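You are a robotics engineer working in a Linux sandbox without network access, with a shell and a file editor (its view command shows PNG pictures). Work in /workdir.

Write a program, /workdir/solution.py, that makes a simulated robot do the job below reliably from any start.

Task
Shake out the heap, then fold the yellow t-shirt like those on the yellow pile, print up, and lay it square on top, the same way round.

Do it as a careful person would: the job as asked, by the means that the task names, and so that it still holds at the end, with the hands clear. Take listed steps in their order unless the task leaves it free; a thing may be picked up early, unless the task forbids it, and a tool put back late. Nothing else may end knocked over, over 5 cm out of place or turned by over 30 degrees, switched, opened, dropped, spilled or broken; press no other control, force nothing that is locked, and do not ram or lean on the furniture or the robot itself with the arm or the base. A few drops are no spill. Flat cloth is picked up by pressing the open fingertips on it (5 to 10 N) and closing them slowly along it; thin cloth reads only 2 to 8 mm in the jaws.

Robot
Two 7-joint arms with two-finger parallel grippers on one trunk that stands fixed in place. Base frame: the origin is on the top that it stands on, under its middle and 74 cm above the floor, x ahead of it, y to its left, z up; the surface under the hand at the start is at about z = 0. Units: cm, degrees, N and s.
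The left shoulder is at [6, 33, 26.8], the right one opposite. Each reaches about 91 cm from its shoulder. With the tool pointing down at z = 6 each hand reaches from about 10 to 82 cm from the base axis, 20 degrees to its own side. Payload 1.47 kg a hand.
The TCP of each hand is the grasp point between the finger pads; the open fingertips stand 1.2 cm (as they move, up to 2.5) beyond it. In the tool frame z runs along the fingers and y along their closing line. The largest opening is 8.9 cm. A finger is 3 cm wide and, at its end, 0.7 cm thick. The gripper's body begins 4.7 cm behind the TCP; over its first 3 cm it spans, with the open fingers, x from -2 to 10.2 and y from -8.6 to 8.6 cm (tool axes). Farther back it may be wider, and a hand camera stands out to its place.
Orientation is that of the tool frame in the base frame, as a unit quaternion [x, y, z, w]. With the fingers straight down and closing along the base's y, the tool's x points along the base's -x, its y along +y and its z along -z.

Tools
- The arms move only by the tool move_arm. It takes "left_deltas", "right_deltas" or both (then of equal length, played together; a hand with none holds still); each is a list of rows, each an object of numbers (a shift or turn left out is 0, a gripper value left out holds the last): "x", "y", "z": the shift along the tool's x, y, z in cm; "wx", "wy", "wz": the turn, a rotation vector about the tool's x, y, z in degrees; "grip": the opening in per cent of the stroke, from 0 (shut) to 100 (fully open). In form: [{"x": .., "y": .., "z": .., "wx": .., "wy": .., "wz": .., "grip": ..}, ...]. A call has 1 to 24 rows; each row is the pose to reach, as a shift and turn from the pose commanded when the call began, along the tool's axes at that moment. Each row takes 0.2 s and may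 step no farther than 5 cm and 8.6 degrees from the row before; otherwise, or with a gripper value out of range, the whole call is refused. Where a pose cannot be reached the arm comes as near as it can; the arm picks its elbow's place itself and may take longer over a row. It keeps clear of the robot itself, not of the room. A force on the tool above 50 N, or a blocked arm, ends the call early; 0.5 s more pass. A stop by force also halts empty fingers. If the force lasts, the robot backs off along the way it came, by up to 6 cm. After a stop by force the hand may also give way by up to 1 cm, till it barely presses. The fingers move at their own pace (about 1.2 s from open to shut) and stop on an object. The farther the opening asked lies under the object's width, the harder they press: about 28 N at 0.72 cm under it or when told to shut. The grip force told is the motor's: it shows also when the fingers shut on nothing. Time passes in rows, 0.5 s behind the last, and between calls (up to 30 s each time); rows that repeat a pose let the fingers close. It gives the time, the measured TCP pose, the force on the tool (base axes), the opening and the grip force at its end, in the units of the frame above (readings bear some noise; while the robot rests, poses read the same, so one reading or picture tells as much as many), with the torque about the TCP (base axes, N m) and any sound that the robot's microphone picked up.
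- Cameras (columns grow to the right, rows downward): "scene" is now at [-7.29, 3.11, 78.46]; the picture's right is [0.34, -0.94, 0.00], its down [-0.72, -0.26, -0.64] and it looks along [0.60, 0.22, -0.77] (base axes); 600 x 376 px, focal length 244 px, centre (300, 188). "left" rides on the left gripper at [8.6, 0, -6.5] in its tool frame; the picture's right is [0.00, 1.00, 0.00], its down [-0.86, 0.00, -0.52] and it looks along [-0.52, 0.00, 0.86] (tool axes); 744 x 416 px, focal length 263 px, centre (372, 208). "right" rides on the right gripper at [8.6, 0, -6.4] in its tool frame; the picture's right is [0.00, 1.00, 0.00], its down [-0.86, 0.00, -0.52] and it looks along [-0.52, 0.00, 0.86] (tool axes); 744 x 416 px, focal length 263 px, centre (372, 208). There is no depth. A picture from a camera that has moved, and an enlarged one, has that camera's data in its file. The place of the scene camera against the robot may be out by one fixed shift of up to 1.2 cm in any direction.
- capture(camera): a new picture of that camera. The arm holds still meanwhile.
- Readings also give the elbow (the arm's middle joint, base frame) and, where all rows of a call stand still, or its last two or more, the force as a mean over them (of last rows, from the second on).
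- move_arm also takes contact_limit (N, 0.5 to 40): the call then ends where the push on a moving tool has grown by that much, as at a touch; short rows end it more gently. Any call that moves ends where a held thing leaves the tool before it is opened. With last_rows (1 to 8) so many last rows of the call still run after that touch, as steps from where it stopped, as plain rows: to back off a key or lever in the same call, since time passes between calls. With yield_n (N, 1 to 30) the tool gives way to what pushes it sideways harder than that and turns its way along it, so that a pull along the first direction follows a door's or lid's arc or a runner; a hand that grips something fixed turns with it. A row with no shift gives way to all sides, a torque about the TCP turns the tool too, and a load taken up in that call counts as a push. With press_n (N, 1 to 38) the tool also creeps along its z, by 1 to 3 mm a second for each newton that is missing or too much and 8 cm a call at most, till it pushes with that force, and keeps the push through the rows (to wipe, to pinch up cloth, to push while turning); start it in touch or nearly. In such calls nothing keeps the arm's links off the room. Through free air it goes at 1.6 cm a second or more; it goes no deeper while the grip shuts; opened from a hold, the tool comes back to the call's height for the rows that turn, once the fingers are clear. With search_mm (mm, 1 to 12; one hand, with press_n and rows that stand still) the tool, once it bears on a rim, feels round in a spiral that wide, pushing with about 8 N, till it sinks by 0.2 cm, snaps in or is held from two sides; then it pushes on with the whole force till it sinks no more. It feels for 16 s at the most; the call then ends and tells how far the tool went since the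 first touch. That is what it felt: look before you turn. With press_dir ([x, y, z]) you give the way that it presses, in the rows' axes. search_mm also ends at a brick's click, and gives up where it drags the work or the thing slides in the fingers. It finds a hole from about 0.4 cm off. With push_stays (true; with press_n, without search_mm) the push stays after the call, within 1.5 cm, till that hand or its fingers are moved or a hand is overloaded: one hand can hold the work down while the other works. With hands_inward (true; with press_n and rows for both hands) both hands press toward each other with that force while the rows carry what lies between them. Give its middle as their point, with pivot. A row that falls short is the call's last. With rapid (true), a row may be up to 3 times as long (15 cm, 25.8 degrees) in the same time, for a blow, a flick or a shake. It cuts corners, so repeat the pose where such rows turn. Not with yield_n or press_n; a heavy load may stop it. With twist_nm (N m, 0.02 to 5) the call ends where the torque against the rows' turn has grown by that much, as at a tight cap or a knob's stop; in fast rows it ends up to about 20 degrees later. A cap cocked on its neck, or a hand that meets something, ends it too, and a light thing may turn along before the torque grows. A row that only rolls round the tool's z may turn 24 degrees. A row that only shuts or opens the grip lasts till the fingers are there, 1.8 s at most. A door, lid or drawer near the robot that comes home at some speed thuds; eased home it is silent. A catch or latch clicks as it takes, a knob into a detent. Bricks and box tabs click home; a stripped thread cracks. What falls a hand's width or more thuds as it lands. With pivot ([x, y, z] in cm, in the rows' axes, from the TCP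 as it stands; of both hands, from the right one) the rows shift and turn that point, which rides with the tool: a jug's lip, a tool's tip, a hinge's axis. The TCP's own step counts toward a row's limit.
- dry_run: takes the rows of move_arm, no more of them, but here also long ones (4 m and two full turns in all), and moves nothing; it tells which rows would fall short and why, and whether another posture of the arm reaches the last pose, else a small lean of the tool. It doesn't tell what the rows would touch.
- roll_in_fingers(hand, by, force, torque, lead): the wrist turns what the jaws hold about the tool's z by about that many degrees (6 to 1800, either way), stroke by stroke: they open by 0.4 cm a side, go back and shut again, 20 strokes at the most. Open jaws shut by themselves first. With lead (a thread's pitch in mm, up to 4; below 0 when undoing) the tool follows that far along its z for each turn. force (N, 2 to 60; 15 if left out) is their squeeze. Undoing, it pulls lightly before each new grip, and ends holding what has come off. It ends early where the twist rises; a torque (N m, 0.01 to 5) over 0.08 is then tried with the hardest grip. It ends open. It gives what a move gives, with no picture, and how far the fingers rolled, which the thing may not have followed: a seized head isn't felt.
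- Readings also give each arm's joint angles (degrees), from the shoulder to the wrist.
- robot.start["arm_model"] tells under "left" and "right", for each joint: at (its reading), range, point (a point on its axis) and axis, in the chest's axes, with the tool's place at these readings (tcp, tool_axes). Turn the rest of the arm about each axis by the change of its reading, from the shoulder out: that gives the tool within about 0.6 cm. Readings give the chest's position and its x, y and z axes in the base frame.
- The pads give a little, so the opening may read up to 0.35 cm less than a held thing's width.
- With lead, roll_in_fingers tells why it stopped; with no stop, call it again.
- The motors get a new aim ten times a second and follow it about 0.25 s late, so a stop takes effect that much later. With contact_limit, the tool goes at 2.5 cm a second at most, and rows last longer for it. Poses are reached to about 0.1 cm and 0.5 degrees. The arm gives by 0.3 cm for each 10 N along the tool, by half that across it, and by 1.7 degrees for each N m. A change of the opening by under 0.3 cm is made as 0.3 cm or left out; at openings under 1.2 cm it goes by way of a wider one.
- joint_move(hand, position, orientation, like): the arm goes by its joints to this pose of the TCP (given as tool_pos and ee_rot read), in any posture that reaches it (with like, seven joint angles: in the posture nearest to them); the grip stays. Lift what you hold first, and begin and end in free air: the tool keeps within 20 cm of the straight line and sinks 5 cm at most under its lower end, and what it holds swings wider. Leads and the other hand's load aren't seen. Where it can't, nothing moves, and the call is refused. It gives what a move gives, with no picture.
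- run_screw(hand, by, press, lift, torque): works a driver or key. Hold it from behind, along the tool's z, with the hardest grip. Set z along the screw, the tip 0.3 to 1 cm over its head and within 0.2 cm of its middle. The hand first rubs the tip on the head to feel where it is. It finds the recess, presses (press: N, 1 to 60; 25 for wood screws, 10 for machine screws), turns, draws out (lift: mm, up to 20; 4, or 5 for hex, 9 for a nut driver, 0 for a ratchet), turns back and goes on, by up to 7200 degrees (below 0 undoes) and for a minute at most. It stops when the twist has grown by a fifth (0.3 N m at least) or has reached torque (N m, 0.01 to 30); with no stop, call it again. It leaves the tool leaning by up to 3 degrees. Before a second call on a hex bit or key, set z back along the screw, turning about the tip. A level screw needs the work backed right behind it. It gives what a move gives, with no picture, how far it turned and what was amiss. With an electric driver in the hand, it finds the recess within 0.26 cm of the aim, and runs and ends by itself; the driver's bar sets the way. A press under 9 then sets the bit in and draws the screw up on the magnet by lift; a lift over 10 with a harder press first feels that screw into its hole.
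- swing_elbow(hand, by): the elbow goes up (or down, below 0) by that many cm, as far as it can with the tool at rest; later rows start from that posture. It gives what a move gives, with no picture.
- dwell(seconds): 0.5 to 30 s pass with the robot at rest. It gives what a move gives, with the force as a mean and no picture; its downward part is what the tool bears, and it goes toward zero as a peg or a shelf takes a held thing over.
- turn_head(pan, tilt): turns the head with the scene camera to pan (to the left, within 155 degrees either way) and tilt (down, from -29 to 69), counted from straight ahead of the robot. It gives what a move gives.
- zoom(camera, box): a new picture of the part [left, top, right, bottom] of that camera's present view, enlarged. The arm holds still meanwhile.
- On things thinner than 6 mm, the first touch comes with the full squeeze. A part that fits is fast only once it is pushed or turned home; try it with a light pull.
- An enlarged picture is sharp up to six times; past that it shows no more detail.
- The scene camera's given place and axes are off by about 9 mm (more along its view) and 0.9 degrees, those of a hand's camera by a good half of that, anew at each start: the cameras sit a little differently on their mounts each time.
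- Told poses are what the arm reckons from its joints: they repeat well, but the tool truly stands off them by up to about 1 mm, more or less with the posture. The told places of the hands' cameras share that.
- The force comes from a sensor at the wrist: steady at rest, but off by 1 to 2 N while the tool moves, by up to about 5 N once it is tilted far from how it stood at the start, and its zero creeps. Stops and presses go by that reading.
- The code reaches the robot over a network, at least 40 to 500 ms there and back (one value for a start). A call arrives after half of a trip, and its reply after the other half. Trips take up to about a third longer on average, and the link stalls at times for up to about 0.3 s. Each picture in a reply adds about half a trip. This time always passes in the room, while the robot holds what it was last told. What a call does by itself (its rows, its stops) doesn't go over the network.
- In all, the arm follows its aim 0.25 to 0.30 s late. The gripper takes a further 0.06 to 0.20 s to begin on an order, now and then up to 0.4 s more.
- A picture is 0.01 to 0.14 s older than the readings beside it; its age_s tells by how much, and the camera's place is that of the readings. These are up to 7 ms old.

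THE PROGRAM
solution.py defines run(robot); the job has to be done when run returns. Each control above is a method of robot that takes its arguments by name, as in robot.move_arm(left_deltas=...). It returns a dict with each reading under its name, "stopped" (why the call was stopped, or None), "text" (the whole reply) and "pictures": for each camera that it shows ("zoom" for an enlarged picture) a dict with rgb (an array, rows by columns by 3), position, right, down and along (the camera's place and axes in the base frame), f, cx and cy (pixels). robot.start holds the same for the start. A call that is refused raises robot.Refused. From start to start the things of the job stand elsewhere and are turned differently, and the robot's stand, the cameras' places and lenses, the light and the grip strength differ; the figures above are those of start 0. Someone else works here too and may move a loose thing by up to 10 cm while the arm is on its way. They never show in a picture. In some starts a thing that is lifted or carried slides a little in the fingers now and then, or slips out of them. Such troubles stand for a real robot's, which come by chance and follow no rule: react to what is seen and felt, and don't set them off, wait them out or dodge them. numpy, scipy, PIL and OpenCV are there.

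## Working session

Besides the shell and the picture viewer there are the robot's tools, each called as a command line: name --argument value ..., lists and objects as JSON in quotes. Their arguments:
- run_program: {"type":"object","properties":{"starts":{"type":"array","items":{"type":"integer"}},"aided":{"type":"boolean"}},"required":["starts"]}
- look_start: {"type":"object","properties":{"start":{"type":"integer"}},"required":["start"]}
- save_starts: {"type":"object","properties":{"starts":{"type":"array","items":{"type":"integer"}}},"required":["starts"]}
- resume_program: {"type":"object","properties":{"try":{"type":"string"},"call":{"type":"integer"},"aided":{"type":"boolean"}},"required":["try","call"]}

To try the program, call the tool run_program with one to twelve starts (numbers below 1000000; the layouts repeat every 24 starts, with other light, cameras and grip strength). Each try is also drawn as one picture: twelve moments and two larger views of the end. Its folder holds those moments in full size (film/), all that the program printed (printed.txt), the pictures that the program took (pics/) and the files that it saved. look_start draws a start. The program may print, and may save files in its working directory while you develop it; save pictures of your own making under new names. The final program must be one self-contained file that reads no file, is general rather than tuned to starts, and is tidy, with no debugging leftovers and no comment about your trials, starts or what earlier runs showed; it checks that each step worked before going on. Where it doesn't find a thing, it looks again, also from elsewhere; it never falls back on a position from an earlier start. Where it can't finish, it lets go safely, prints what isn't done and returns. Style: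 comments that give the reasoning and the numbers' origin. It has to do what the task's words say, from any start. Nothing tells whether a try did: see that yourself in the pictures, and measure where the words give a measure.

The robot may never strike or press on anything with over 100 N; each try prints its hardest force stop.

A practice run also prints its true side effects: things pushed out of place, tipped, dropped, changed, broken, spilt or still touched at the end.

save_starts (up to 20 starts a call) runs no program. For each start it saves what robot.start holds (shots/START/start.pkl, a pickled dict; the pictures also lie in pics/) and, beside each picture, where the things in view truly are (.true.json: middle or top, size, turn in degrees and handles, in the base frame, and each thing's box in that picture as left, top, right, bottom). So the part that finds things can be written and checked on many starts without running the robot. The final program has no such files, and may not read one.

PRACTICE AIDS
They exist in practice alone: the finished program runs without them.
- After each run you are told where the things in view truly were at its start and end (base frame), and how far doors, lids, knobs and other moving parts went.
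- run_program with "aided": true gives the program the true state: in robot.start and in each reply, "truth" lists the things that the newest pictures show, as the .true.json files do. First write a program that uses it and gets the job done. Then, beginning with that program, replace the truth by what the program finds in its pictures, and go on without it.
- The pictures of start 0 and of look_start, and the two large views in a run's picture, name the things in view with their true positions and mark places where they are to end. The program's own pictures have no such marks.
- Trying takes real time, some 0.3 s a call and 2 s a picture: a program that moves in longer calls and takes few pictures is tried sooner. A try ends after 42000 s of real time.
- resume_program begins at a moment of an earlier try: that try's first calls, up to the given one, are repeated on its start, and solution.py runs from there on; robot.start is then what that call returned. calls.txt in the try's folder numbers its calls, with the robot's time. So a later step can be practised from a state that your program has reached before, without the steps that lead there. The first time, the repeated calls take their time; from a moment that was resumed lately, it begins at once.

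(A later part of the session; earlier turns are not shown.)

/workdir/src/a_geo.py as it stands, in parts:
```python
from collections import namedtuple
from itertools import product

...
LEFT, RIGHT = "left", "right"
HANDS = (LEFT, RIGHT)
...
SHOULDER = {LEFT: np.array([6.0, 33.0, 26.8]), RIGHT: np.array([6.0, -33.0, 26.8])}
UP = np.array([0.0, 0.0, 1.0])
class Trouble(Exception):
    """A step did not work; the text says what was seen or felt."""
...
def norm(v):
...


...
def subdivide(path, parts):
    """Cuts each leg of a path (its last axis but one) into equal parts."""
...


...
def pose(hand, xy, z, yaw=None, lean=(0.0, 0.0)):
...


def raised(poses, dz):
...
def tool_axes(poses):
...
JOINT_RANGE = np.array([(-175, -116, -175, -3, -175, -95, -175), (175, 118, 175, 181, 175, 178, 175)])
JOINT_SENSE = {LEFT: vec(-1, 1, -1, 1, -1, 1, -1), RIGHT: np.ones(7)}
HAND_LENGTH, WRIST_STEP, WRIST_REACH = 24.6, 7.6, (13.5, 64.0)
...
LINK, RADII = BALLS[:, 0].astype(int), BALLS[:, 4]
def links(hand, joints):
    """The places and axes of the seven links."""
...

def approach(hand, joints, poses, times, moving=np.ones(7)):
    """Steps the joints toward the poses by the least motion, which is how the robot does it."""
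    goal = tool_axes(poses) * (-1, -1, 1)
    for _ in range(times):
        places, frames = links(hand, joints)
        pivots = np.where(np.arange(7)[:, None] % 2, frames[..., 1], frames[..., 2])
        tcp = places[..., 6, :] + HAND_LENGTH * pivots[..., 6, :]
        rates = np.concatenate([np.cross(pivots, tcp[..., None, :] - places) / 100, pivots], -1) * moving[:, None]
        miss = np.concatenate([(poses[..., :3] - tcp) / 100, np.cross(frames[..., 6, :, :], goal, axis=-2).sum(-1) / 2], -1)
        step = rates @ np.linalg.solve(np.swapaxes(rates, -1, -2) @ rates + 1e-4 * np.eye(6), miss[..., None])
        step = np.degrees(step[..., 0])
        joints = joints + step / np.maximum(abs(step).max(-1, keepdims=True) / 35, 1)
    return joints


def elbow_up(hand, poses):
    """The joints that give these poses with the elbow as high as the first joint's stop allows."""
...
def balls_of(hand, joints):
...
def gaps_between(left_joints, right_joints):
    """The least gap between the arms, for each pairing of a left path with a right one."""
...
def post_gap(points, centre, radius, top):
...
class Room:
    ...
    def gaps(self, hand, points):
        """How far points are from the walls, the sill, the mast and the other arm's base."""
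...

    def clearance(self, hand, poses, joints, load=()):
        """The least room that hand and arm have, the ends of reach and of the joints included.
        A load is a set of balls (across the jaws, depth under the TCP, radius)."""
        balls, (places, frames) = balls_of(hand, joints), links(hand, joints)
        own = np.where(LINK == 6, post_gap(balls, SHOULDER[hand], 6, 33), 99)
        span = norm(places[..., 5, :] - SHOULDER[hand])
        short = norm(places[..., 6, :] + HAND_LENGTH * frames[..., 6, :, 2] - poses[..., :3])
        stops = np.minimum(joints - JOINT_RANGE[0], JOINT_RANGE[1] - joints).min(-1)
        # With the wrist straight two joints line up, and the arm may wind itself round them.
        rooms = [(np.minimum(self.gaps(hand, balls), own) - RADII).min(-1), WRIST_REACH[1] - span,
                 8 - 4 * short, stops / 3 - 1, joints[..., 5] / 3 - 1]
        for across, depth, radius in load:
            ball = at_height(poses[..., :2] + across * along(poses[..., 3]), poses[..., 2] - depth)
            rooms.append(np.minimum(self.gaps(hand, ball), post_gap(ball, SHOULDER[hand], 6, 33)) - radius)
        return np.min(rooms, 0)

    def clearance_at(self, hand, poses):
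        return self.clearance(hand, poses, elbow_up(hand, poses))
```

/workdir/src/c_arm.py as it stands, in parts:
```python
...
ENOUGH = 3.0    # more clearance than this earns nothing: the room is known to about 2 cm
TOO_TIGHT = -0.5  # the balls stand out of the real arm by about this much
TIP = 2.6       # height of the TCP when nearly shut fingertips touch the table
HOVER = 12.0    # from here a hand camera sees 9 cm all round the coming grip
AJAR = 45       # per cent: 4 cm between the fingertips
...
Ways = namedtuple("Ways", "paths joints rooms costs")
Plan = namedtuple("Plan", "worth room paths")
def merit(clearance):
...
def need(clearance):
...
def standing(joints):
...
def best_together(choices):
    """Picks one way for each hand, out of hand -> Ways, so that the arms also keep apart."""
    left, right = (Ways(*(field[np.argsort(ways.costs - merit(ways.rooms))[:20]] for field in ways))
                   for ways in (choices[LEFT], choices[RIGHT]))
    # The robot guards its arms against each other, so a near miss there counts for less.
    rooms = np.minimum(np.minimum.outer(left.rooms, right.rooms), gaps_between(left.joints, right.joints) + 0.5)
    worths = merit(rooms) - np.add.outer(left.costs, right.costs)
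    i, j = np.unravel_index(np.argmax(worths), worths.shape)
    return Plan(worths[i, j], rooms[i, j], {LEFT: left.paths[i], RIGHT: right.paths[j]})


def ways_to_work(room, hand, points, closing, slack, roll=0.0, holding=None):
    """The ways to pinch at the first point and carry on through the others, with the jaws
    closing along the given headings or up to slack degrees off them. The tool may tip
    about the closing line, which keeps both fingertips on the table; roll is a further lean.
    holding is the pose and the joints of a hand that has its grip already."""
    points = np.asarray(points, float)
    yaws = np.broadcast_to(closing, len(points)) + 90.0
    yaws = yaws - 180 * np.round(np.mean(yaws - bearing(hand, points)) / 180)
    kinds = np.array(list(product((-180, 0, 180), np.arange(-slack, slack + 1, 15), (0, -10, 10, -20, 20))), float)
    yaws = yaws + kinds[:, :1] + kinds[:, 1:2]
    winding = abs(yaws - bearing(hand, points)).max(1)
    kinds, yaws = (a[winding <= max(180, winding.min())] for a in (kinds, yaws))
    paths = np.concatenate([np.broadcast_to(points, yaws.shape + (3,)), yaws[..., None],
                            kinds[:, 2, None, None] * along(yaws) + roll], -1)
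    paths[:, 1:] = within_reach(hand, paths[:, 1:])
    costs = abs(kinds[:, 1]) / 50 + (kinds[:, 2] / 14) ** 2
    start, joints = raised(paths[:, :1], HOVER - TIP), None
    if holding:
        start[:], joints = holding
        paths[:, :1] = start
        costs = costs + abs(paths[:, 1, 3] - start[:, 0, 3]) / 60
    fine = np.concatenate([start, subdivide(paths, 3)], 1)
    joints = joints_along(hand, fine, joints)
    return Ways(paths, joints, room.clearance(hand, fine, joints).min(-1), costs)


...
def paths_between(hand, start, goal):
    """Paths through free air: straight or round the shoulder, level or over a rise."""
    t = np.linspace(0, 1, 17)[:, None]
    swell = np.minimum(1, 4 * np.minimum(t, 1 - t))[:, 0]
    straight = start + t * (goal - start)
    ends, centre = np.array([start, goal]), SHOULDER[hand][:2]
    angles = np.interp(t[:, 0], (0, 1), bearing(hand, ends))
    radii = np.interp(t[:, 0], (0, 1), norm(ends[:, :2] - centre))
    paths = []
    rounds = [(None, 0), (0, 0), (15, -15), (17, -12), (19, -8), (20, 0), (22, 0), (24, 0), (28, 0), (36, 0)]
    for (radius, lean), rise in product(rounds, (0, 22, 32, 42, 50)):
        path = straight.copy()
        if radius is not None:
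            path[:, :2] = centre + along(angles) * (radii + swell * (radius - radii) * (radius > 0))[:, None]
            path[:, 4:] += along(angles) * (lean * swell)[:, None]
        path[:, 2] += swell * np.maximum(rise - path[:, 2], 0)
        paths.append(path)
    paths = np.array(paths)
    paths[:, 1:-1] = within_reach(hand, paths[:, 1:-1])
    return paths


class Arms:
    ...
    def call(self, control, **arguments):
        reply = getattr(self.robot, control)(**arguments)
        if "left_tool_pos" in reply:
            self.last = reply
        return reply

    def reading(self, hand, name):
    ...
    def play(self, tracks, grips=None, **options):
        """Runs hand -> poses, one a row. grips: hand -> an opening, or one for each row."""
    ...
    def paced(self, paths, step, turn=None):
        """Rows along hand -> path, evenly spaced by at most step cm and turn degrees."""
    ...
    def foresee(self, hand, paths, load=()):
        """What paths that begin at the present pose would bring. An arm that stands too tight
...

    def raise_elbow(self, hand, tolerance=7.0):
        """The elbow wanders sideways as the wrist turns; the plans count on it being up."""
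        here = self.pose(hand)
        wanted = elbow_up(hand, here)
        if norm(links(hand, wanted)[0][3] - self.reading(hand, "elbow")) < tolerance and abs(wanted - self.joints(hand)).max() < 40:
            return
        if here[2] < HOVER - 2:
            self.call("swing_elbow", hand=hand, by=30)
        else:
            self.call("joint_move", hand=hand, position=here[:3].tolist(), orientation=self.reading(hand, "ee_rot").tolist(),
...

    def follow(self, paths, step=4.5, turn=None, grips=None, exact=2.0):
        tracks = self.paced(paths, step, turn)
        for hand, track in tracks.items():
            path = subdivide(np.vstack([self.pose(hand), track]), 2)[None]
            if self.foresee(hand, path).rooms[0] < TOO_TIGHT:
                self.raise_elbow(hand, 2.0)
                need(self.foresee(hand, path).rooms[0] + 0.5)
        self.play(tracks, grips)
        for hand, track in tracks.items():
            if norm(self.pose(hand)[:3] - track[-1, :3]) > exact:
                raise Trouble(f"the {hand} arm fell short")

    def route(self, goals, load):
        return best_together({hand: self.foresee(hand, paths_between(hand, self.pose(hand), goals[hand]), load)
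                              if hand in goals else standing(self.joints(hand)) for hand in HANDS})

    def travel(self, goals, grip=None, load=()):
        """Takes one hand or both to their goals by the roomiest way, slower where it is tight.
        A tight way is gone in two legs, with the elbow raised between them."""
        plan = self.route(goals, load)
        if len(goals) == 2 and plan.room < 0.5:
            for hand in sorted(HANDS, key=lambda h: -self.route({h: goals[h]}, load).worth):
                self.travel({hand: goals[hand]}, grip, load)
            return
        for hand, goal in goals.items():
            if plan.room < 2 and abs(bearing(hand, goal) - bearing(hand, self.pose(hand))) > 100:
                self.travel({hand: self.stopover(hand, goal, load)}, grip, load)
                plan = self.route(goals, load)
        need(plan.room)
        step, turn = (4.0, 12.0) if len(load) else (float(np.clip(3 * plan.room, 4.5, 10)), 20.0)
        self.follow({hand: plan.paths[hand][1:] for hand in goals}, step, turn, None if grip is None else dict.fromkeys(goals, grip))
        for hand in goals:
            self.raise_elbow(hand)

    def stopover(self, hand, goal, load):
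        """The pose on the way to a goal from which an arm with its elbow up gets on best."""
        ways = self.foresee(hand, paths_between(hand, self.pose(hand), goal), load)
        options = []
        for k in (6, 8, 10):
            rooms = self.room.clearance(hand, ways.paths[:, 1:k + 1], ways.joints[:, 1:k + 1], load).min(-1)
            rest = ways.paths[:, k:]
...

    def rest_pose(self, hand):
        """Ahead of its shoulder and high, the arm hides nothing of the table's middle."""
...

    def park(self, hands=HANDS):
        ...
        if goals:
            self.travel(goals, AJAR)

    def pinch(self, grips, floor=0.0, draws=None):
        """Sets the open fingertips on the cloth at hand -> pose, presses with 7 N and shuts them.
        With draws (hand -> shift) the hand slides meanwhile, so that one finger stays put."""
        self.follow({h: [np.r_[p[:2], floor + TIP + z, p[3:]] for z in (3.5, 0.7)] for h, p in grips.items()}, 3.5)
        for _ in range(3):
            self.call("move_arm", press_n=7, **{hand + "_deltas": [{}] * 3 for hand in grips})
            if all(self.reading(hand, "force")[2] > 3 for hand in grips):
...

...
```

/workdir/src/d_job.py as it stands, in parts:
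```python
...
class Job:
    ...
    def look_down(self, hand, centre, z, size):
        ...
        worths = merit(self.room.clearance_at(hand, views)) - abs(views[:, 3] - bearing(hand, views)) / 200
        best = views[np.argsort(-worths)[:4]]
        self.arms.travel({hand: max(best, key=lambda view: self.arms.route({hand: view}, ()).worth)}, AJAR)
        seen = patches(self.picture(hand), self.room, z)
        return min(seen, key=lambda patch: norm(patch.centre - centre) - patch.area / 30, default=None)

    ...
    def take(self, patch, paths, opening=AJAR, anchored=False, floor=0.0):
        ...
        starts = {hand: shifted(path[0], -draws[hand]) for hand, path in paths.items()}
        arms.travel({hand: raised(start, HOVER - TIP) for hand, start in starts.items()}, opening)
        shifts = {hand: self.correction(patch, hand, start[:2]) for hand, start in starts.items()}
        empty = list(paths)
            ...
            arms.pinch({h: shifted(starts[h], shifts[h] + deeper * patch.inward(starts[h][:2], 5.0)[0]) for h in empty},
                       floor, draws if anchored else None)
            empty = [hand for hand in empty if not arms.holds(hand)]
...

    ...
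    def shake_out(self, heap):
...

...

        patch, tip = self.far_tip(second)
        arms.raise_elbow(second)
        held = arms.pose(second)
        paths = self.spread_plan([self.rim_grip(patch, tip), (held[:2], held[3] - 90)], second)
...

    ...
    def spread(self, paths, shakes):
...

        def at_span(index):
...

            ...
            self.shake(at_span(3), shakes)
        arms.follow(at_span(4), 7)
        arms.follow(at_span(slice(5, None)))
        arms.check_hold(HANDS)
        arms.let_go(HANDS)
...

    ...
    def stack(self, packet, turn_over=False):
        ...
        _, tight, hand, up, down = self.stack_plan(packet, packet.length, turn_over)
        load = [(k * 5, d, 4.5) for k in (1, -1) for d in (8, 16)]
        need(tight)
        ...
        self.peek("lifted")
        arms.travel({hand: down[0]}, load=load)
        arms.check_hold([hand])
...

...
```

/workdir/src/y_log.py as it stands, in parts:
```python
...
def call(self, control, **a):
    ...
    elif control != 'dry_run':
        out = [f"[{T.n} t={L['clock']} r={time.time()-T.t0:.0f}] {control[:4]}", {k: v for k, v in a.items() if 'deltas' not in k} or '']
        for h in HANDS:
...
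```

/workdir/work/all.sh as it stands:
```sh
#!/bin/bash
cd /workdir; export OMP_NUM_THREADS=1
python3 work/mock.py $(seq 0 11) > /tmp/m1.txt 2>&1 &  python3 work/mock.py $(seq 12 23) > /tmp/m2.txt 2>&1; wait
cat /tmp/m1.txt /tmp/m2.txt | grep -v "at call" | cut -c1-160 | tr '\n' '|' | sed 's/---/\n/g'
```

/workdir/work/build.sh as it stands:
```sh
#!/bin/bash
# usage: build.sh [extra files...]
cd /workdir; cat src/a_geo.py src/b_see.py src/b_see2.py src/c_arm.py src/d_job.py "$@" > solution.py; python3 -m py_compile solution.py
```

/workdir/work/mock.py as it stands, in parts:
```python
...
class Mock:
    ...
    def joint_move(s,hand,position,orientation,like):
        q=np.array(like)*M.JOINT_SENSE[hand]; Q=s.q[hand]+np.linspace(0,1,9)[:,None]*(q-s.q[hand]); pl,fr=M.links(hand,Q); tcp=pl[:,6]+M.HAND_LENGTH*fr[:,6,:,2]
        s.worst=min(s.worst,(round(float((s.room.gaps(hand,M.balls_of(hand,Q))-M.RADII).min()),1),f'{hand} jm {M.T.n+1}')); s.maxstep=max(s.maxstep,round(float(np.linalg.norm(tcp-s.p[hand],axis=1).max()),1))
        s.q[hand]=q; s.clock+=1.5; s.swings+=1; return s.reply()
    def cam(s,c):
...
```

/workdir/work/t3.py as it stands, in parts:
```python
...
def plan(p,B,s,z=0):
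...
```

```bash
cd /workdir; python3 - <<'E'
s=open('src/a_geo.py').read()
old=s[s.index('    def clearance(self'):]
new='''    def clearance(self, hand, poses, joints, load=()):
        """The least room that hand and arm have, the ends of reach and of the joints included.
        A load is a set of balls (across the jaws, depth under the TCP, radius)."""
        balls, (places, frames) = balls_of(hand, joints), links(hand, joints)
        tcp = places[..., 6, :] + HAND_LENGTH * frames[..., 6, :, 2]
        own = np.where(LINK == 6, post_gap(balls, SHOULDER[hand], 6, 33), 99)
        span = norm(places[..., 5, :] - SHOULDER[hand])
        stops = np.minimum(joints - JOINT_RANGE[0], JOINT_RANGE[1] - joints).min(-1)
        # With the wrist straight two joints line up, and the arm may wind itself round them.
        rooms = [(np.minimum(self.gaps(hand, balls), own) - RADII).min(-1), WRIST_REACH[1] - span,
                 8 - 4 * norm(tcp - poses[..., :3]), stops / 3 - 1, joints[..., 5] / 3 - 1]
        for across, depth, radius in load:
            ball = tcp + across * frames[..., 6, :, 0] - depth * UP
            rooms.append(np.minimum(self.gaps(hand, ball), post_gap(ball, SHOULDER[hand], 6, 33)) - radius)
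        return np.min(rooms, 0)

    def clearance_at(self, hand, poses):
        return self.clearance(hand, poses, elbow_up(hand, poses))
'''
s=s.replace(old,new)
s=s.replace('''def approach(hand''','''def tcp_of(hand, joints):
    places, frames = links(hand, joints)
    return places[..., 6, :] + HAND_LENGTH * frames[..., 6, :, 2]


def approach(hand''')
open('src/a_geo.py','w').write(s)

s=open('src/c_arm.py').read()
old=s[s.index('    def raise_elbow'):s.index('    def rest_pose')]
new='''    def follow(self, paths, step=4.5, turn=None, grips=None, exact=2.0):
        tracks = self.paced(paths, step, turn)
        for hand, track in tracks.items():
            path = subdivide(np.vstack([self.pose(hand), track]), 2)[None]
            if self.foresee(hand, path).rooms[0] < TOO_TIGHT:
                self.call("swing_elbow", hand=hand, by=30)
                need(self.foresee(hand, path).rooms[0] + 0.5)
        self.play(tracks, grips)
        for hand, track in tracks.items():
            if norm(self.pose(hand)[:3] - track[-1, :3]) > exact:
                raise Trouble(f"the {hand} arm fell short")

    def joint_ways(self, hand, goal, load):
        """Ways to a goal in one, two or three legs, over each of which the joints turn evenly."""
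        paths, start = paths_between(hand, self.pose(hand), goal), self.joints(hand)
        stops = np.concatenate([paths[:1, [16, 16, 16]], paths[:, [8, 16, 16]], paths[:, [5, 11, 16]]])
        joints = subdivide(np.insert(elbow_up(hand, stops), 0, start, 1), 6)
        tcp = tcp_of(hand, joints)
        rooms = self.room.clearance(hand, tcp, joints, load)
        # joint_move lets the tool stray by 20 cm from the straight line and sink by 5 cm.
        strays = norm(tcp - subdivide(tcp[:, ::6], 6)).max(1)
        sinks = tcp[:, [0, -1], 2].min(1) - tcp[..., 2].min(1)
        rooms = np.min([rooms[:, 1:].min(-1) - np.minimum(rooms[:, 0], 0), 17 - strays, 2 * (3.5 - sinks),
                        8 - 4 * norm(tcp[:, 6::6] - stops[..., :3]).max(1)], 0)
        return Ways(stops, joints, rooms, 0.5 * (norm(np.diff(stops, axis=1)) > 0).sum(1) + abs(np.diff(joints, axis=1)).max(2).sum(1) / 200)

    def travel(self, goals, load=()):
        """Takes one hand or both through free air to their goals, ending with the elbows up, as
        all plans count on that. Rows serve where the elbow does not wander sideways on the way;
        otherwise the arms go by their joints, one after the other."""
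        postures = {hand: elbow_up(hand, goal) for hand, goal in goals.items()}
        choices = {hand: standing(self.joints(hand)) for hand in HANDS}
        for hand, goal in goals.items():
            ways = self.foresee(hand, paths_between(hand, self.pose(hand), goal), load)
            wander = norm(links(hand, ways.joints[:, -1])[0][:, 3] - links(hand, postures[hand])[0][3])
            wound = abs(ways.joints[:, -1] - postures[hand]).max(-1)
            choices[hand] = ways._replace(rooms=np.where((wander < 10) & (wound < 50), ways.rooms, -9))
        rows, legs = best_together(choices), []
        if rows.room < ENOUGH:
            ways = {hand: self.joint_ways(hand, goal, load) for hand, goal in goals.items()}
            for order in permutations(goals):
                now, plans = {hand: standing(self.joints(hand)) for hand in HANDS}, {}
                for hand in order:
                    plans[hand] = best_together({**now, hand: ways[hand]})
                    now[hand] = standing(postures[hand])
                legs.append((min(plan.room for plan in plans.values()), {h: plan.paths[h] for h, plan in plans.items()}))
        clear, stops = max(legs, key=lambda leg: leg[0], default=(-99, None))
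        need(max(clear, rows.room))
        if rows.room >= min(clear - 0.5, ENOUGH) and rows.room >= TOO_TIGHT:
            step, turn = (4.0, 12.0) if len(load) else (float(np.clip(3 * rows.room, 4.5, 10)), 20.0)
            self.follow({hand: rows.paths[hand][1:] for hand in goals}, step, turn)
            return
        for hand, poses in stops.items():
            for stop in poses[np.r_[True, norm(np.diff(poses, axis=0)) > 0]]:
                self.joint_move(hand, stop)

    def joint_move(self, hand, goal):
        stopped = self.call("joint_move", hand=hand, position=goal[:3].tolist(),
                            orientation=Rotation.from_matrix(tool_axes(goal)).as_quat().tolist(),
                            like=(elbow_up(hand, goal) * JOINT_SENSE[hand]).tolist())["stopped"]
        if stopped or norm(self.pose(hand)[:3] - goal[:3]) > 2:
            raise Trouble(f"the {hand} arm fell short: {stopped}")

'''
s=s.replace(old,new)
s=s.replace('''            self.travel(goals, AJAR)
''','''            self.travel(goals)
''')
s=s.replace('''    def pinch(self, grips, floor=0.0, draws=None):''','''    def pinch(self, grips, opening, floor=0.0, draws=None):''')
s=s.replace('''        self.follow({h: [np.r_[p[:2], floor + TIP + z, p[3:]] for z in (3.5, 0.7)] for h, p in grips.items()}, 3.5)
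''','''        self.follow({h: [np.r_[p[:2], floor + TIP + z, p[3:]] for z in (3.5, 0.7)] for h, p in grips.items()},
                    2.5, grips=dict.fromkeys(grips, opening))
''')
s=s.replace('''        reply = getattr(self.robot, control)(**arguments)
''','''        try:
            reply = getattr(self.robot, control)(**arguments)
        except self.robot.Refused as refusal:
            raise Trouble(f"{control} was refused: {refusal}") from None
''')
open('src/c_arm.py','w').write(s)
s=open('src/a_geo.py').read().replace('from itertools import product','from itertools import permutations, product'); open('src/a_geo.py','w').write(s)

s=open('src/d_job.py').read()
s=s.replace('''        best = views[np.argsort(-worths)[:4]]
        self.arms.travel({hand: max(best, key=lambda view: self.arms.route({hand: view}, ()).worth)}, AJAR)
''','''        self.arms.travel({hand: views[np.argmax(worths)]})
''')
s=s.replace("for hand, start in starts.items()}, opening)\n        shifts","for hand, start in starts.items()})\n        shifts")
s=s.replace("                       floor, draws if anchored else None)","                       opening, floor, draws if anchored else None)")
s=s.replace("        arms.raise_elbow(second)\n","")
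s=s.replace("arms.travel({hand: down[0]}, load=load)","arms.travel({hand: down[0]}, load)")
open('src/d_job.py','w').write(s)
s=open('work/mock.py').read()
s=s.replace("s.maxstep=max(s.maxstep,round(float(np.linalg.norm(tcp-s.p[hand],axis=1).max()),1))\n        s.q[hand]=q; s.clock+=1.5; s.swings+=1; return s.reply()",
"s.maxstep=max(s.maxstep,round(float(np.linalg.norm(tcp-np.linspace(tcp[0],tcp[-1],9),axis=1).max()),1))\n        assert np.linalg.norm(tcp[-1]-position)<1.5,(tcp[-1],position); s.clock+=0.8+abs(q-s.q[hand]).max()/60; s.q[hand]=q; s.p[hand]=np.array(position); s.R[hand]=Rot.from_quat(orientation).as_matrix(); s.swings+=1; return s.reply()")
open('work/mock.py','w').write(s)
s=open('src/y_log.py').read()
s=s.replace("{k: v for k, v in a.items() if 'deltas' not in k} or ''","{k: (np.round(v).astype(int).tolist() if k == 'like' else v) for k, v in a.items() if 'deltas' not in k and k not in ('position', 'orientation', 'hand')} or ''")
open('src/y_log.py','w').write(s)
E
work/build.sh src/y_log.py src/z11.py; time work/all.sh
```

```text
 0|failed: Trouble('there is no room for the arms there')|   clock 137 cpu 14 swings 8 dev 9.9 worst (1.0, 'left fold_over-take 93')|
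 1|packet 18.8 22.2 1.0|done|   clock 185 cpu 14 swings 14 dev 13.2 worst (-2.2, 'left spread 76')|
 2|packet 18.8 22.2 1.0|done|   clock 181 cpu 14 swings 8 dev 6.4 worst (2.1, 'left spread 72')|
 3|packet 18.8 22.2 1.0|done|   clock 187 cpu 14 swings 15 dev 12.5 worst (-0.6, 'right jm 130')|
 4|packet 18.8 22.2 1.0|done|   clock 192 cpu 14 swings 9 dev 10.8 worst (-0.2, 'left jm 77')|
 5|packet 18.8 22.2 1.01|done|   clock 182 cpu 15 swings 8 dev 16.8 worst (1.1, 'right stack-take 121')|
 6|packet 18.8 22.2 1.0|done|   clock 185 cpu 15 swings 11 dev 13.7 worst (-0.2, 'right shake_out-take 48')|
 7|packet 18.8 22.2 1.0|done|   clock 191 cpu 15 swings 11 dev 9.0 worst (0.4, 'left fold_over-take 93')|
 8|trying again: there is no room for the arms there|failed: RuntimeError('too long')|   clock 223 cpu 17 swings 16 dev 10.6 worst (0.2, 'right spread 53')|
 9|packet 18.8 22.2 1.0|done|   clock 192 cpu 14 swings 11 dev 14.0 worst (1.1, 'left spread 74')|
 10|packet 18.8 22.2 1.0|failed: Trouble('there is no room for the arms there')|   clock 181 cpu 14 swings 15 dev 9.6 worst (-0.5, 'right spread 54')|
 11|packet 18.8 22.2 1.0|done|   clock 178 cpu 14 swings 10 dev 11.7 worst (0.8, 'left jm 90')|
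 12|failed: Trouble('there is no room for the arms there')|   clock 132 cpu 14 swings 6 dev 9.9 worst (1.2, 'right spread 51')|
 13|packet 18.8 22.2 1.0|done|   clock 190 cpu 11 swings 11 dev 7.9 worst (0.4, 'left fold_over 113')|
 14|packet 18.8 22.2 1.0|done|   clock 190 cpu 15 swings 13 dev 10.0 worst (0.1, 'right spread 55')|
 15|packet 18.8 22.2 1.0|done|   clock 194 cpu 14 swings 14 dev 12.3 worst (-0.8, 'left fold_over 116')|
 16|packet 18.8 22.2 1.0|done|   clock 190 cpu 13 swings 17 dev 13.3 worst (-1.5, 'left jm 74')|
 17|packet 18.8 22.2 1.0|done|   clock 187 cpu 14 swings 8 dev 11.4 worst (-0.6, 'right fold_over-take 104')|
 18|packet 18.8 22.2 1.0|done|   clock 181 cpu 14 swings 7 dev 6.1 worst (1.5, 'left spread 71')|
 19|packet 18.8 22.2 1.0|done|   clock 187 cpu 14 swings 10 dev 17.2 worst (1.0, 'right fold_over-take 93')|
 20|packet 18.8 22.2 1.01|done|   clock 186 cpu 14 swings 9 dev 8.8 worst (-0.2, 'left fold_over-take 90')|
 21|packet 18.8 22.2 1.0|done|   clock 182 cpu 14 swings 11 dev 12.4 worst (0.0, 'left jm 74')|
 22|packet 18.8 22.2 1.0|done|   clock 179 cpu 14 swings 7 dev 14.5 worst (1.7, 'left spread 54')|
 23|packet 18.8 22.2 1.01|done|   clock 197 cpu 14 swings 19 dev 14.1 worst (-0.3, 'right spread 76')|
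real	2m53.665s
user	5m30.210s
sys	0m2.218s
```

```bash
cd /workdir; for s in 0 8 10 12; do echo == $s; grep -v "pic\|realign" /tmp/mock/$s/log.txt | grep -B6 -m1 "TROUBLE" | sed 's/F \[[^]]*\]//g' | cut -c1-300; grep -A12 Traceback /tmp/mock/$s/log.txt | grep ", in " | tr '\n' ' ' | sed 's/File "[^"]*", //g'; done; for s in 1 16; do grep -B2 -A1 "^\[7[46] t" /tmp/mock/$s/log.txt | sed 's/F \[[^]]*\]//g' | cut -c1-300; done
```

```text
== 0
[96 t=126.1 r=13] move  L 4 [58.1, 23.8, 3.3, -29.3, 0.0, -0.0] w 4.0  el 0 c 3.4 j [7, 28, 3, 115, -2, 38, -18] R 4 [25.9, 23.3, 3.3, -14.3, 0.0, -0.0] w 4.0  el 7 c 6.2 j [44, 43, 32, 95, -28, 50, 102] 
[97 t=128.5 r=13] move {'press_n': 7} L 3 [58.1, 23.8, 2.7, -29.3, 0.0, -0.0] w 4.0  el 0 c 3.4 j [7, 28, 3, 115, -2, 38, -18] R 3 [25.9, 23.3, 2.7, -14.3, 0.0, -0.0] w 4.0  el 7 c 5.5 j [44, 43, 32, 95, -28, 50, 102] 
[98 t=131.5 r=13] move {'press_n': 7} L 6 [57.6, 21.8, 2.7, -29.3, 0.0, -0.0] w 0.4  el 0 c 4.5 j [9, 28, 3, 115, -2, 37, -15] R 6 [25.4, 21.3, 2.7, -14.3, 0.0, -0.0] w 0.4  el 8 c 6.9 j [43, 41, 32, 101, -28, 46, 103] 
[99 t=134.3 r=13] move  L 11 [52.2, 0.5, 3.6, -29.2, 0.0, -0.0] w 0.4  el 1 c 7.7 j [28, 33, 8, 106, -7, 42, 10] R 11 [24.2, 16.7, 3.6, -14.3, 0.0, -0.0] w 0.4  el 7 c 7.9 j [38, 33, 34, 114, -27, 42, 102] 
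[102 t=136.6 r=13] move  L 7 [52.2, 0.5, 12.6, -29.2, 0.0, -0.0] w 4.0  el 1 c 7.6 j [27, 24, 10, 102, -5, 54, 9] R 7 [24.2, 16.7, 12.6, -14.3, 0.0, -0.0] w 4.0  el 6 c 7.8 j [33, 23, 40, 111, -18, 52, 97] 
   need -0.6
<< TROUBLE fold_over there is no room for the arms there
  line 1461, in run   line 1274, in fold   line 1379, in g   line 1267, in fold_over   line 793, in park == 8
[51 t=66.5 r=10] move {'rapid': True} L 8 [47.8, 34.7, 48.6, -3.7, 0.0, 0.0] w 0.4  el 0 c 6.4 j [-7, -4, 4, 78, 0, 106, -6] R 8 [37.1, -5.2, 48.6, -110.3, 0.0, 0.0] w 0.4  el 6 c 6.3 j [-41, -15, 67, 78, 14, 108, 140] 
[52 t=68.0 r=10] swin {'by': 30} R 0 [37.1, -5.2, 48.6, -110.3, 0.0, 0.0] w 0.4  el 0 c 6.4 j [20, -4, 21, 78, 2, 106, 151] 
   need 0.7
[53 t=69.4 r=10] move {'rapid': True} L 4 [66.6, 29.6, 38.6, -3.7, 10.1, -0.7] w 0.4  el 0 c 4.0 j [-2, 20, 7, 68, -3, 82, 1] R 4 [55.9, -10.3, 38.6, -110.4, 0.0, 0.0] w 0.4  el 1 c 0.2 j [14, 17, 14, 70, -4, 94, 137] 
[55 t=71.0 r=10] swin {'by': 30} R 0 [55.9, -10.3, 38.6, -110.4, 0.0, 0.0] w 0.4  el 0 c 0.6 j [23, 17, 1, 70, 0, 94, 135] 
   need -1.0
<< TROUBLE spread there is no room for the arms there
  line 1460, in run   line 1379, in g   line 1222, in lay_flat   line 1428, in look == 10
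[127 t=172.3 r=14] move {'rapid': True} R 4 [50.5, 12.4, 12.0, 104.7, 0.0, 0.0] w 4.0  el 6 c 5.4 j [22, 43, 33, 80, -24, 64, -46] 
[129 t=173.8 r=14] move  R 4 [50.2, 12.4, 3.9, 104.7, 0.0, 0.0] w 5.8  el 7 c 5.0 j [24, 49, 30, 84, -28, 55, -44] 
[130 t=176.2 r=14] move {'press_n': 7} R 3 [50.2, 12.4, 2.7, 104.7, 0.0, 0.0] w 5.8  el 7 c 3.4 j [24, 49, 30, 84, -28, 55, -44] 
[131 t=178.2 r=14] move {'press_n': 7} R 1 [50.2, 12.4, 2.7, 104.7, 0.0, 0.0] w 0.4  el 7 c 5.0 j [24, 50, 30, 84, -28, 54, -43] 
[132 t=180.6 r=14] move  R 9 [37.0, 8.9, 27.7, 104.7, 0.0, 0.0] w 0.4  el 3 c 7.7 j [14, 11, 44, 98, -8, 73, -45] 
   need -1.7
<< TROUBLE stack there is no room for the arms there
  line 1467, in run   line 1379, in g   line 1325, in stack   line 768, in travel == 12
[95 t=121.7 r=13] move  L 4 [63.6, 5.6, 3.3, -164.9, 0.0, 0.0] w 4.0  el 8 c 2.1 j [51, 52, -35, 82, 33, 56, -158] R 4 [40.8, -17.4, 3.3, 29.9, 0.0, 0.0] w 4.0  el 0 c 5.2 j [14, 6, 9, 148, -2, 26, -4] 
[96 t=124.1 r=13] move {'press_n': 7} L 3 [63.6, 5.6, 2.7, -164.9, 0.0, 0.0] w 4.0  el 8 c 2.1 j [51, 52, -35, 82, 33, 56, -158] R 3 [40.8, -17.4, 2.7, 29.9, 0.0, 0.0] w 4.0  el 0 c 5.2 j [14, 6, 9, 148, -2, 26, -4] 
[97 t=126.1 r=13] move {'press_n': 7} L 1 [63.6, 5.6, 2.7, -164.9, 0.0, 0.0] w 0.4  el 8 c 2.3 j [50, 53, -35, 82, 33, 56, -158] R 1 [40.8, -17.4, 2.7, 29.9, 0.0, 0.0] w 0.4  el 0 c 5.1 j [14, 8, 9, 148, -3, 25, -4] 
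[98 t=129.1 r=13] move  L 12 [59.0, 13.6, 3.6, -165.1, 0.0, 0.0] w 0.4  el 9 c 2.0 j [54, 40, -38, 104, 33, 48, -166] R 12 [27.6, 5.4, 3.6, 30.0, 0.0, 0.0] w 0.4  el 3 c 7.8 j [34, 16, 25, 135, -13, 31, 40] 
[101 t=131.4 r=13] move  L 7 [59.0, 13.6, 12.6, -165.1, 0.0, 0.0] w 4.0  el 8 c 3.5 j [58, 32, -44, 102, 26, 57, -162] R 7 [27.6, 5.4, 12.6, 30.0, 0.0, 0.0] w 4.0  el 0 c 7.6 j [32, 3, 29, 132, -2, 45, 32] 
   need -1.3
<< TROUBLE fold_over there is no room for the arms there
  line 1461, in run   line 1274, in fold   line 1379, in g   line 1267, in fold_over   line 793, in park [74] pic 22 scene TRUE [[44.1, -8.1, 0.1], [43.7, -6.8, 0.1], [43.3, -5.4, 0.1], [45.6, -5.5, 0.1]] [44.5, -9.5, 0.1] 0 1
[75 t=99.4 r=11] move  L 15 [13.0, -3.1, 3.4, -62.2, 4.6, -8.8] w 0.4  el 1 c 0.3 j [21, 4, 55, 157, -25, 12, 37] R 15 [28.4, -18.5, 3.4, -4.1, -19.9, 1.4] w 0.4  el 0 c 6.7 j [10, -2, 17, 155, 15, 45, 18] 
[76 t=101.4 r=11] move  L 7 [13.0, -3.1, 12.4, -62.2, 4.6, -8.8] w 4.0  el 8 c -2.2 j [37, -22, 46, 154, 23, 33, 2] R 7 [28.4, -18.5, 12.4, -4.1, -19.9, 1.4] w 4.0  el 2 c 6.6 j [10, -17, 16, 151, 15, 64, 19] 
[77 t=103.0 r=11] move {'rapid': True} L 5 [29.0, 33.0, 32.0, 0.0, 0.0, 0.0] w 4.0  el 1 c 7.8 j [3, -50, -2, 141, -1, 89, 2] R 5 [28.6, -29.0, 32.0, 10.0, 0.0, -0.0] w 4.0  el 1 c 4.6 j [7, -50, 2, 141, 1, 89, -2] 
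[72 t=95.2 r=10] move  L 7 [14.2, -0.1, 12.4, -38.1, 0.0, -0.0] w 4.0  el 8 c -1.5 j [30, -22, 47, 151, 22, 47, 21] R 7 [39.7, -6.9, 12.4, 172.5, 19.8, -2.6] w 4.0  el 0 c 7.8 j [39, -5, 3, 146, -31, 30, -105] 
[73 t=97.7 r=10] join {'like': [0, -50, 0, 141, 0, 89, 0]} R 0 [29.0, -33.0, 32.0, 0.0, 0.0, 0.0] w 4.0  el 0 c 7.9 j [0, -50, 0, 141, 0, 89, 0] 
[74 t=99.3 r=10] join {'like': [0, -50, 0, 141, 0, 89, 0]} L 0 [29.0, 33.0, 32.0, 0.0, 0.0, 0.0] w 4.0  el 0 c 7.9 j [0, -50, 0, 141, 0, 89, 0] 
>> look
```

```bash
cd /workdir; python3 - <<'E'
s=open('src/c_arm.py').read()
s=s.replace('''    # The robot guards its arms against each other, so a near miss there counts for less.
    rooms = np.minimum(np.minimum.outer(left.rooms, right.rooms), gaps_between(left.joints, right.joints) + 0.5)
    worths = merit(rooms) - np.add.outer(left.costs, right.costs)
    i, j = np.unravel_index(np.argmax(worths), worths.shape)
    return Plan(worths[i, j], rooms[i, j], {LEFT: left.paths[i], RIGHT: right.paths[j]})
''','''    rooms, gaps = np.minimum.outer(left.rooms, right.rooms), gaps_between(left.joints, right.joints)
    worths = merit(np.minimum(rooms, gaps)) - np.add.outer(left.costs, right.costs) + 0.1 * np.minimum(gaps - 10, 0)
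    i, j = np.unravel_index(np.argmax(worths), worths.shape)
    # The robot guards its arms against each other, so a near miss there does no harm.
    return Plan(worths[i, j], min(rooms[i, j], gaps[i, j] + 1.5), {LEFT: left.paths[i], RIGHT: right.paths[j]})
''')
s=s.replace('''    fine = np.concatenate([start, subdivide(paths, 3)], 1)
''','''    fine = np.concatenate([start, subdivide(paths, 3), raised(paths[:, -1:], HOVER - TIP)], 1)
''')
s=s.replace('''    for (radius, lean), rise in product(rounds, (0, 22, 32, 42, 50)):''','''    for (radius, lean), level in product(rounds, (None, min(start[2], goal[2]), 22, 32, 42, 50)):''')
s=s.replace('''        path[:, 2] += swell * np.maximum(rise - path[:, 2], 0)
''','''        if level is not None:
            path[:, 2] += swell * (max(level, min(start[2], goal[2])) - path[:, 2])
''')
s=s.replace('''    def joint_ways(''','''    def sidestep(self, paths):
        """The paths, shifted all alike by up to 4 cm if that makes room."""
        shifts = np.array([np.r_[x, y, np.zeros(4)] for x, y in product((0, -2, 2, -4, 4), repeat=2)])
        rooms = [self.foresee(hand, subdivide(np.insert(path + shifts[:, None], 0, self.pose(hand), 1), 3)).rooms
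                 for hand, path in paths.items()]
        best = shifts[np.argmax(merit(np.min(rooms, 0) + 1) - norm(shifts) / 3)]
        return {hand: path + best for hand, path in paths.items()}

    def joint_ways(''')
open('src/c_arm.py','w').write(s)
s=open('src/d_job.py').read()
s=s.replace('''        arms.follow(at_span(4), 7)
        arms.follow(at_span(slice(5, None)))
''','''        laying = arms.sidestep(at_span(slice(4, None)))
        arms.follow({hand: path[0] for hand, path in laying.items()}, 7)
        arms.follow({hand: path[1:] for hand, path in laying.items()})
''')
s=s.replace("load = [(k * 5, d, 4.5) for k in (1, -1) for d in (8, 16)]","load = [(k * 5.5, d, 3.0) for k in (1, -1) for d in (8, 16)]")
open('src/d_job.py','w').write(s)
E
work/build.sh src/y_log.py src/z11.py; time work/all.sh
```

```text
 0|packet 18.8 22.2 1.0|done|   clock 191 cpu 13 swings 13 dev 13.3 worst (1.0, 'left fold_over-take 93')|
 1|packet 18.8 22.2 1.0|done|   clock 189 cpu 12 swings 14 dev 13.2 worst (0.5, 'right spread 55')|
 2|packet 18.8 22.2 1.0|done|   clock 183 cpu 13 swings 9 dev 6.4 worst (-1.0, 'left lay_flat-take 64')|
 3|trying again: there is no room for the arms there|trying again: there is no room for the arms there|trying again: there is no room for the arms there|failed: RuntimeError('too many troubles')|   clock 195 cpu 15 swings 17 dev 12.5 worst (-0.1, 'right spread 56')|
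 4|packet 18.8 22.2 1.0|done|   clock 206 cpu 12 swings 20 dev 9.4 worst (-1.2, 'right stack 147')|
 5|packet 18.8 22.2 1.0|done|   clock 177 cpu 13 swings 7 dev 8.9 worst (2.2, 'left spread 51')|
 6|packet 18.8 22.2 1.0|done|   clock 186 cpu 13 swings 12 dev 13.7 worst (-0.7, 'right shake_out-take 49')|
 7|packet 18.8 22.1 1.01|done|   clock 179 cpu 13 swings 6 dev 8.5 worst (-0.1, 'right fold_over-take 93')|
 8|packet 18.8 22.2 1.01|failed: Trouble('there is no room for the arms there')|   clock 166 cpu 13 swings 6 dev 8.9 worst (0.2, 'left fold_over-take 91')|
 9|failed: Trouble('there is no room for the arms there')|   clock 125 cpu 12 swings 9 dev 10.5 worst (1.3, 'right spread 74')|
 10|packet 18.8 22.2 1.0|failed: Trouble('there is no room for the arms there')|   clock 183 cpu 13 swings 16 dev 11.8 worst (0.3, 'left fold_over-take 80')|
 11|packet 18.8 22.2 1.0|done|   clock 181 cpu 14 swings 11 dev 10.6 worst (0.7, 'right fold_over-take 91')|
 12|packet 18.8 22.2 1.0|done|   clock 179 cpu 13 swings 9 dev 17.1 worst (0.2, 'right jm 130')|
 13|packet 18.8 22.1 1.01|done|   clock 191 cpu 9 swings 13 dev 16.6 worst (-0.5, 'right jm 55')|
 14|failed: Trouble('there is no room for the arms there')|   clock 126 cpu 12 swings 10 dev 10.0 worst (1.4, 'right spread 55')|
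 15|packet 18.8 22.2 1.0|failed: Trouble('there is no room for the arms there')|   clock 184 cpu 12 swings 18 dev 14.1 worst (0.6, 'left fold_over-take 82')|
 16|failed: Trouble('there is no room for the arms there')|   clock 122 cpu 10 swings 11 dev 12.5 worst (0.2, 'left jm 74')|
 17|packet 18.8 22.2 1.0|done|   clock 190 cpu 12 swings 11 dev 11.4 worst (-0.6, 'right fold_over-take 105')|
 18|packet 18.8 22.2 1.0|done|   clock 181 cpu 13 swings 7 dev 13.4 worst (0.3, 'right fold_over 97')|
 19|packet 18.8 22.2 1.01|done|   clock 182 cpu 13 swings 8 dev 6.6 worst (1.9, 'right fold_over-take 79')|
 20|packet 18.8 22.2 1.01|done|   clock 181 cpu 13 swings 8 dev 9.9 worst (1.1, 'left jm 74')|
 21|packet 18.8 22.2 1.0|done|   clock 182 cpu 13 swings 10 dev 12.4 worst (0.2, 'right jm 127')|
 22|packet 18.8 22.2 1.01|done|   clock 170 cpu 13 swings 1 dev 1.4 worst (1.8, 'left fold_over 110')|
 23|failed: Trouble('there is no room for the arms there')|   clock 105 cpu 11 swings 10 dev 14.1 worst (0.6, 'right lay_flat-take 64')|
real	2m36.315s
user	4m55.941s
sys	0m2.247s
```

```bash
cd /workdir; for s in 3 8 9 10 14 15 16 23; do echo == $s; grep "^room\|FLAT\|SHIRT" /tmp/mock/$s/log.txt | tr '\n' ' ' | cut -c1-400; echo; grep -v "pic\|realign" /tmp/mock/$s/log.txt | grep -B4 -m1 "TROUBLE" | sed 's/F \[[^]]*\]//g' | cut -c1-260; grep -A22 Traceback /tmp/mock/$s/log.txt | grep ", in " | tr '\n' ' ' | sed 's/File "[^"]*", //g'; echo; done
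```

```text
== 3
room -45.5 [-27.0, -68.0] [53.0, 52.0]    SHIRT [26.9, -21.9] 83.8 misfit 0.2 strays [19.5, 3.200000047683716] print False grips [12.5, 40.3] [-12.5, 40.3] ready False    SHIRT [67.1, 11.1] 195.2 misfit 0.2 strays [0.4000000059604645, 0.5] print False grips [12.5, 40.3] [-12.5, 40.3] ready False    SHIRT [67.1, 11.4] 195.4 misfit 0.2 strays [9.0, 15.0] print False grips [9.5, 41.5] [-12.5, 40.3] r

[74 t=99.7 r=10] move  L 1 [26.4, 21.9, 54.4, -66.2, -8.1, 18.3] w 0.4  el 1 c 6.4 j [25, -17, 10, 78, -10, 135, -38] R 1 [34.1, -6.9, 54.4, -96.8, 1.2, 9.8] w 0.4  el 2 c 6.0 j [12, -12, 20, 77, 12, 108, 133] 
[75 t=101.3 r=10] move {'rapid': True} L 5 [0.8, 15.8, 44.4, -66.1, -8.1, 18.2] w 0.4  el 20 c 1.3 j [27, -50, 29, 109, 20, 134, -11] R 5 [8.4, -12.4, 44.4, 263.2, 1.2, 9.9] w 0.4  el 25 c 7.7 j [20, -63, 18, 121, 26, 112, 138] 
[77 t=102.9 r=10] swin {'by': 30} R 0 [8.4, -12.4, 44.4, 263.2, 1.2, 9.9] w 0.4  el 5 c 0.1 j [70, -54, 5, 124, 6, 100, 172] 
   need -91.7
<< TROUBLE spread there is no room for the arms there
  line 1250, in lay_flat   line 1389, in g   line 1111, in shake_out   line 1404, in need   line 574, in need   line 1470, in run   line 1389, in g   line 1253, in lay_flat   line 1432, in recover 
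== 8
room -44.5 [-25.0, -57.0] [55.0, 63.0]    SHIRT [7.9, 19.3] 10.0 misfit 0.2 strays [19.399999618530273, 3.5] print True grips [12.5, 40.3] [-12.5, 40.3] ready False    SHIRT [55.5, 13.5] 208.2 misfit 0.2 strays [0.5, 0.6000000238418579] print False grips [12.5, 40.3] [-12.5, 40.3] ready True FLAT [55.5, 13.5] 208.2 

[123 t=161.6 r=13] move {'press_n': 7} R 3 [35.1, 2.5, 2.7, 118.2, 0.0, -0.0] w 5.8  el 1 c 3.3 j [56, 17, -5, 131, 3, 32, -69] 
[124 t=163.6 r=13] move {'press_n': 7} R 1 [35.1, 2.5, 2.7, 118.2, 0.0, -0.0] w 0.4  el 0 c 7.7 j [56, 18, -5, 131, 3, 31, -70] 
[125 t=166.0 r=13] move  R 9 [23.1, -3.9, 27.7, 118.2, 0.0, -0.0] w 0.4  el 0 c 7.7 j [60, -28, -1, 135, 0, 72, -58] 
   need -2.1
<< TROUBLE stack there is no room for the arms there
  line 1477, in run   line 1389, in g   line 1335, in stack   line 777, in travel   line 1404, in need   line 574, in need 
== 9
room -45.5 [-27.0, -62.0] [53.0, 58.0]    SHIRT [8.3, 16.1] 12.8 misfit 0.2 strays [19.299999237060547, 3.299999952316284] print False grips [12.5, 40.3] [-12.5, 40.3] ready False    SHIRT [12.9, 8.9] 14.0 misfit 0.2 strays [0.4000000059604645, 0.4000000059604645] print False grips [12.5, 40.3] [-12.5, 40.3] ready True FLAT [12.9, 8.9] 14.0 

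>> fold_over
   need 0.9
>> take
   need -0.8
<< TROUBLE take there is no room for the arms there
  line 1471, in run   line 1284, in fold   line 1389, in g   line 1273, in fold_over   line 1389, in g   line 1037, in take   line 777, in travel   line 1404, in need 
== 10
room -46.0 [-28.0, -68.0] [52.0, 52.0]    SHIRT [47.0, -26.7] 108.2 misfit 0.1 strays [19.399999618530273, 3.299999952316284] print False grips [12.5, 40.3] [-12.5, 40.3] ready False    SHIRT [11.1, 2.1] 14.8 misfit 0.2 strays [0.5, 0.699999988079071] print False grips [12.5, 40.3] [-12.5, 40.3] ready True FLAT [11.1, 2.1] 14.8 

[129 t=178.1 r=13] move {'press_n': 7} R 3 [50.5, 12.0, 2.7, 104.4, 0.0, 0.0] w 5.8  el 7 c 3.5 j [23, 49, 30, 84, -28, 55, -44] 
[130 t=180.1 r=13] move {'press_n': 7} R 1 [50.5, 12.0, 2.7, 104.4, 0.0, 0.0] w 0.4  el 7 c 4.7 j [23, 50, 30, 84, -28, 54, -44] 
[131 t=182.5 r=13] move  R 9 [37.3, 8.6, 27.7, 104.4, 0.0, 0.0] w 0.4  el 3 c 7.7 j [13, 11, 44, 99, -8, 73, -46] 
   need -1.6
<< TROUBLE stack there is no room for the arms there
  line 1477, in run   line 1389, in g   line 1335, in stack   line 777, in travel   line 1404, in need   line 574, in need 
== 14
room -44.5 [-26.0, -59.0] [54.0, 61.0]    SHIRT [24.0, 41.1] 288.1 misfit 0.1 strays [19.5, 3.299999952316284] print False grips [12.5, 40.3] [-12.5, 40.3] ready False    SHIRT [58.7, 13.5] 205.8 misfit 0.2 strays [0.5, 0.5] print False grips [12.5, 40.3] [-12.5, 40.3] ready True FLAT [58.7, 13.5] 205.8 

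>> take
   need -0.3
[93 t=126.3 r=12] swin {'by': 30} L 0 [29.0, 33.0, 32.0, 0.0, 0.0, -0.0] w 4.0  el 0 c 7.8 j [0, -50, 0, 141, 0, 89, 0] 
   need -0.5
<< TROUBLE take there is no room for the arms there
  line 1471, in run   line 1284, in fold   line 1389, in g   line 1273, in fold_over   line 1389, in g   line 1037, in take   line 780, in travel   line 1443, in follow 
== 15
room -45.5 [-27.0, -67.0] [53.0, 53.0]    SHIRT [48.8, -24.4] 114.1 misfit 0.1 strays [19.200000762939453, 3.299999952316284] print False grips [11.0, 40.9] [-11.0, 40.9] ready False    SHIRT [13.0, 3.5] 16.0 misfit 0.2 strays [0.4000000059604645, 0.5] print False grips [11.0, 40.9] [-11.0, 40.9] ready True FLAT [13.0, 3.5] 16.0 

[129 t=179.5 r=12] move {'press_n': 7} R 3 [52.2, 14.4, 2.7, 105.8, 0.0, 0.0] w 5.8  el 6 c 3.0 j [26, 55, 30, 73, -28, 59, -46] 
[130 t=181.5 r=12] move {'press_n': 7} R 1 [52.2, 14.4, 2.7, 105.8, 0.0, 0.0] w 0.4  el 6 c 5.2 j [26, 56, 30, 73, -29, 58, -46] 
[131 t=183.9 r=12] move  R 9 [39.1, 10.7, 27.7, 105.7, 0.0, 0.0] w 0.4  el 4 c 7.9 j [17, 18, 43, 92, -12, 76, -44] 
   need -0.5
<< TROUBLE stack there is no room for the arms there
  line 1477, in run   line 1389, in g   line 1335, in stack   line 777, in travel   line 1404, in need   line 574, in need 
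== 16
room 1.0 [-21.0, -75.0] [59.0, 45.0]    SHIRT [57.3, -4.3] 188.5 misfit 0.1 strays [19.200000762939453, 3.299999952316284] print False grips [12.5, 40.3] [-12.5, 40.3] ready False    SHIRT [37.2, 34.4] 255.9 misfit 0.2 strays [0.5, 0.699999988079071] print False grips [12.5, 40.3] [-12.5, 40.3] ready True FLAT [37.2, 34.4] 255.9 

>> fold_over
   need 0.5
>> take
   need -1.4
<< TROUBLE take there is no room for the arms there
  line 1471, in run   line 1284, in fold   line 1389, in g   line 1273, in fold_over   line 1389, in g   line 1037, in take   line 777, in travel   line 1404, in need 
== 23
room -44.0 [-26.0, -69.0] [54.0, 51.0]    SHIRT [60.2, -2.8] 188.6 misfit 0.2 strays [19.299999237060547, 3.299999952316284] print True grips [12.5, 40.3] [-12.5, 40.3] ready False    SHIRT [11.5, 1.2] 14.5 misfit 0.2 strays [0.5, 0.699999988079071] print False grips [12.5, 40.3] [-12.5, 40.3] ready True FLAT [11.5, 1.2] 14.5 

>> fold_over
   need 0.9
>> take
   need -0.6
<< TROUBLE take there is no room for the arms there
  line 1471, in run   line 1284, in fold   line 1389, in g   line 1273, in fold_over   line 1389, in g   line 1037, in take   line 777, in travel   line 1404, in need 
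```

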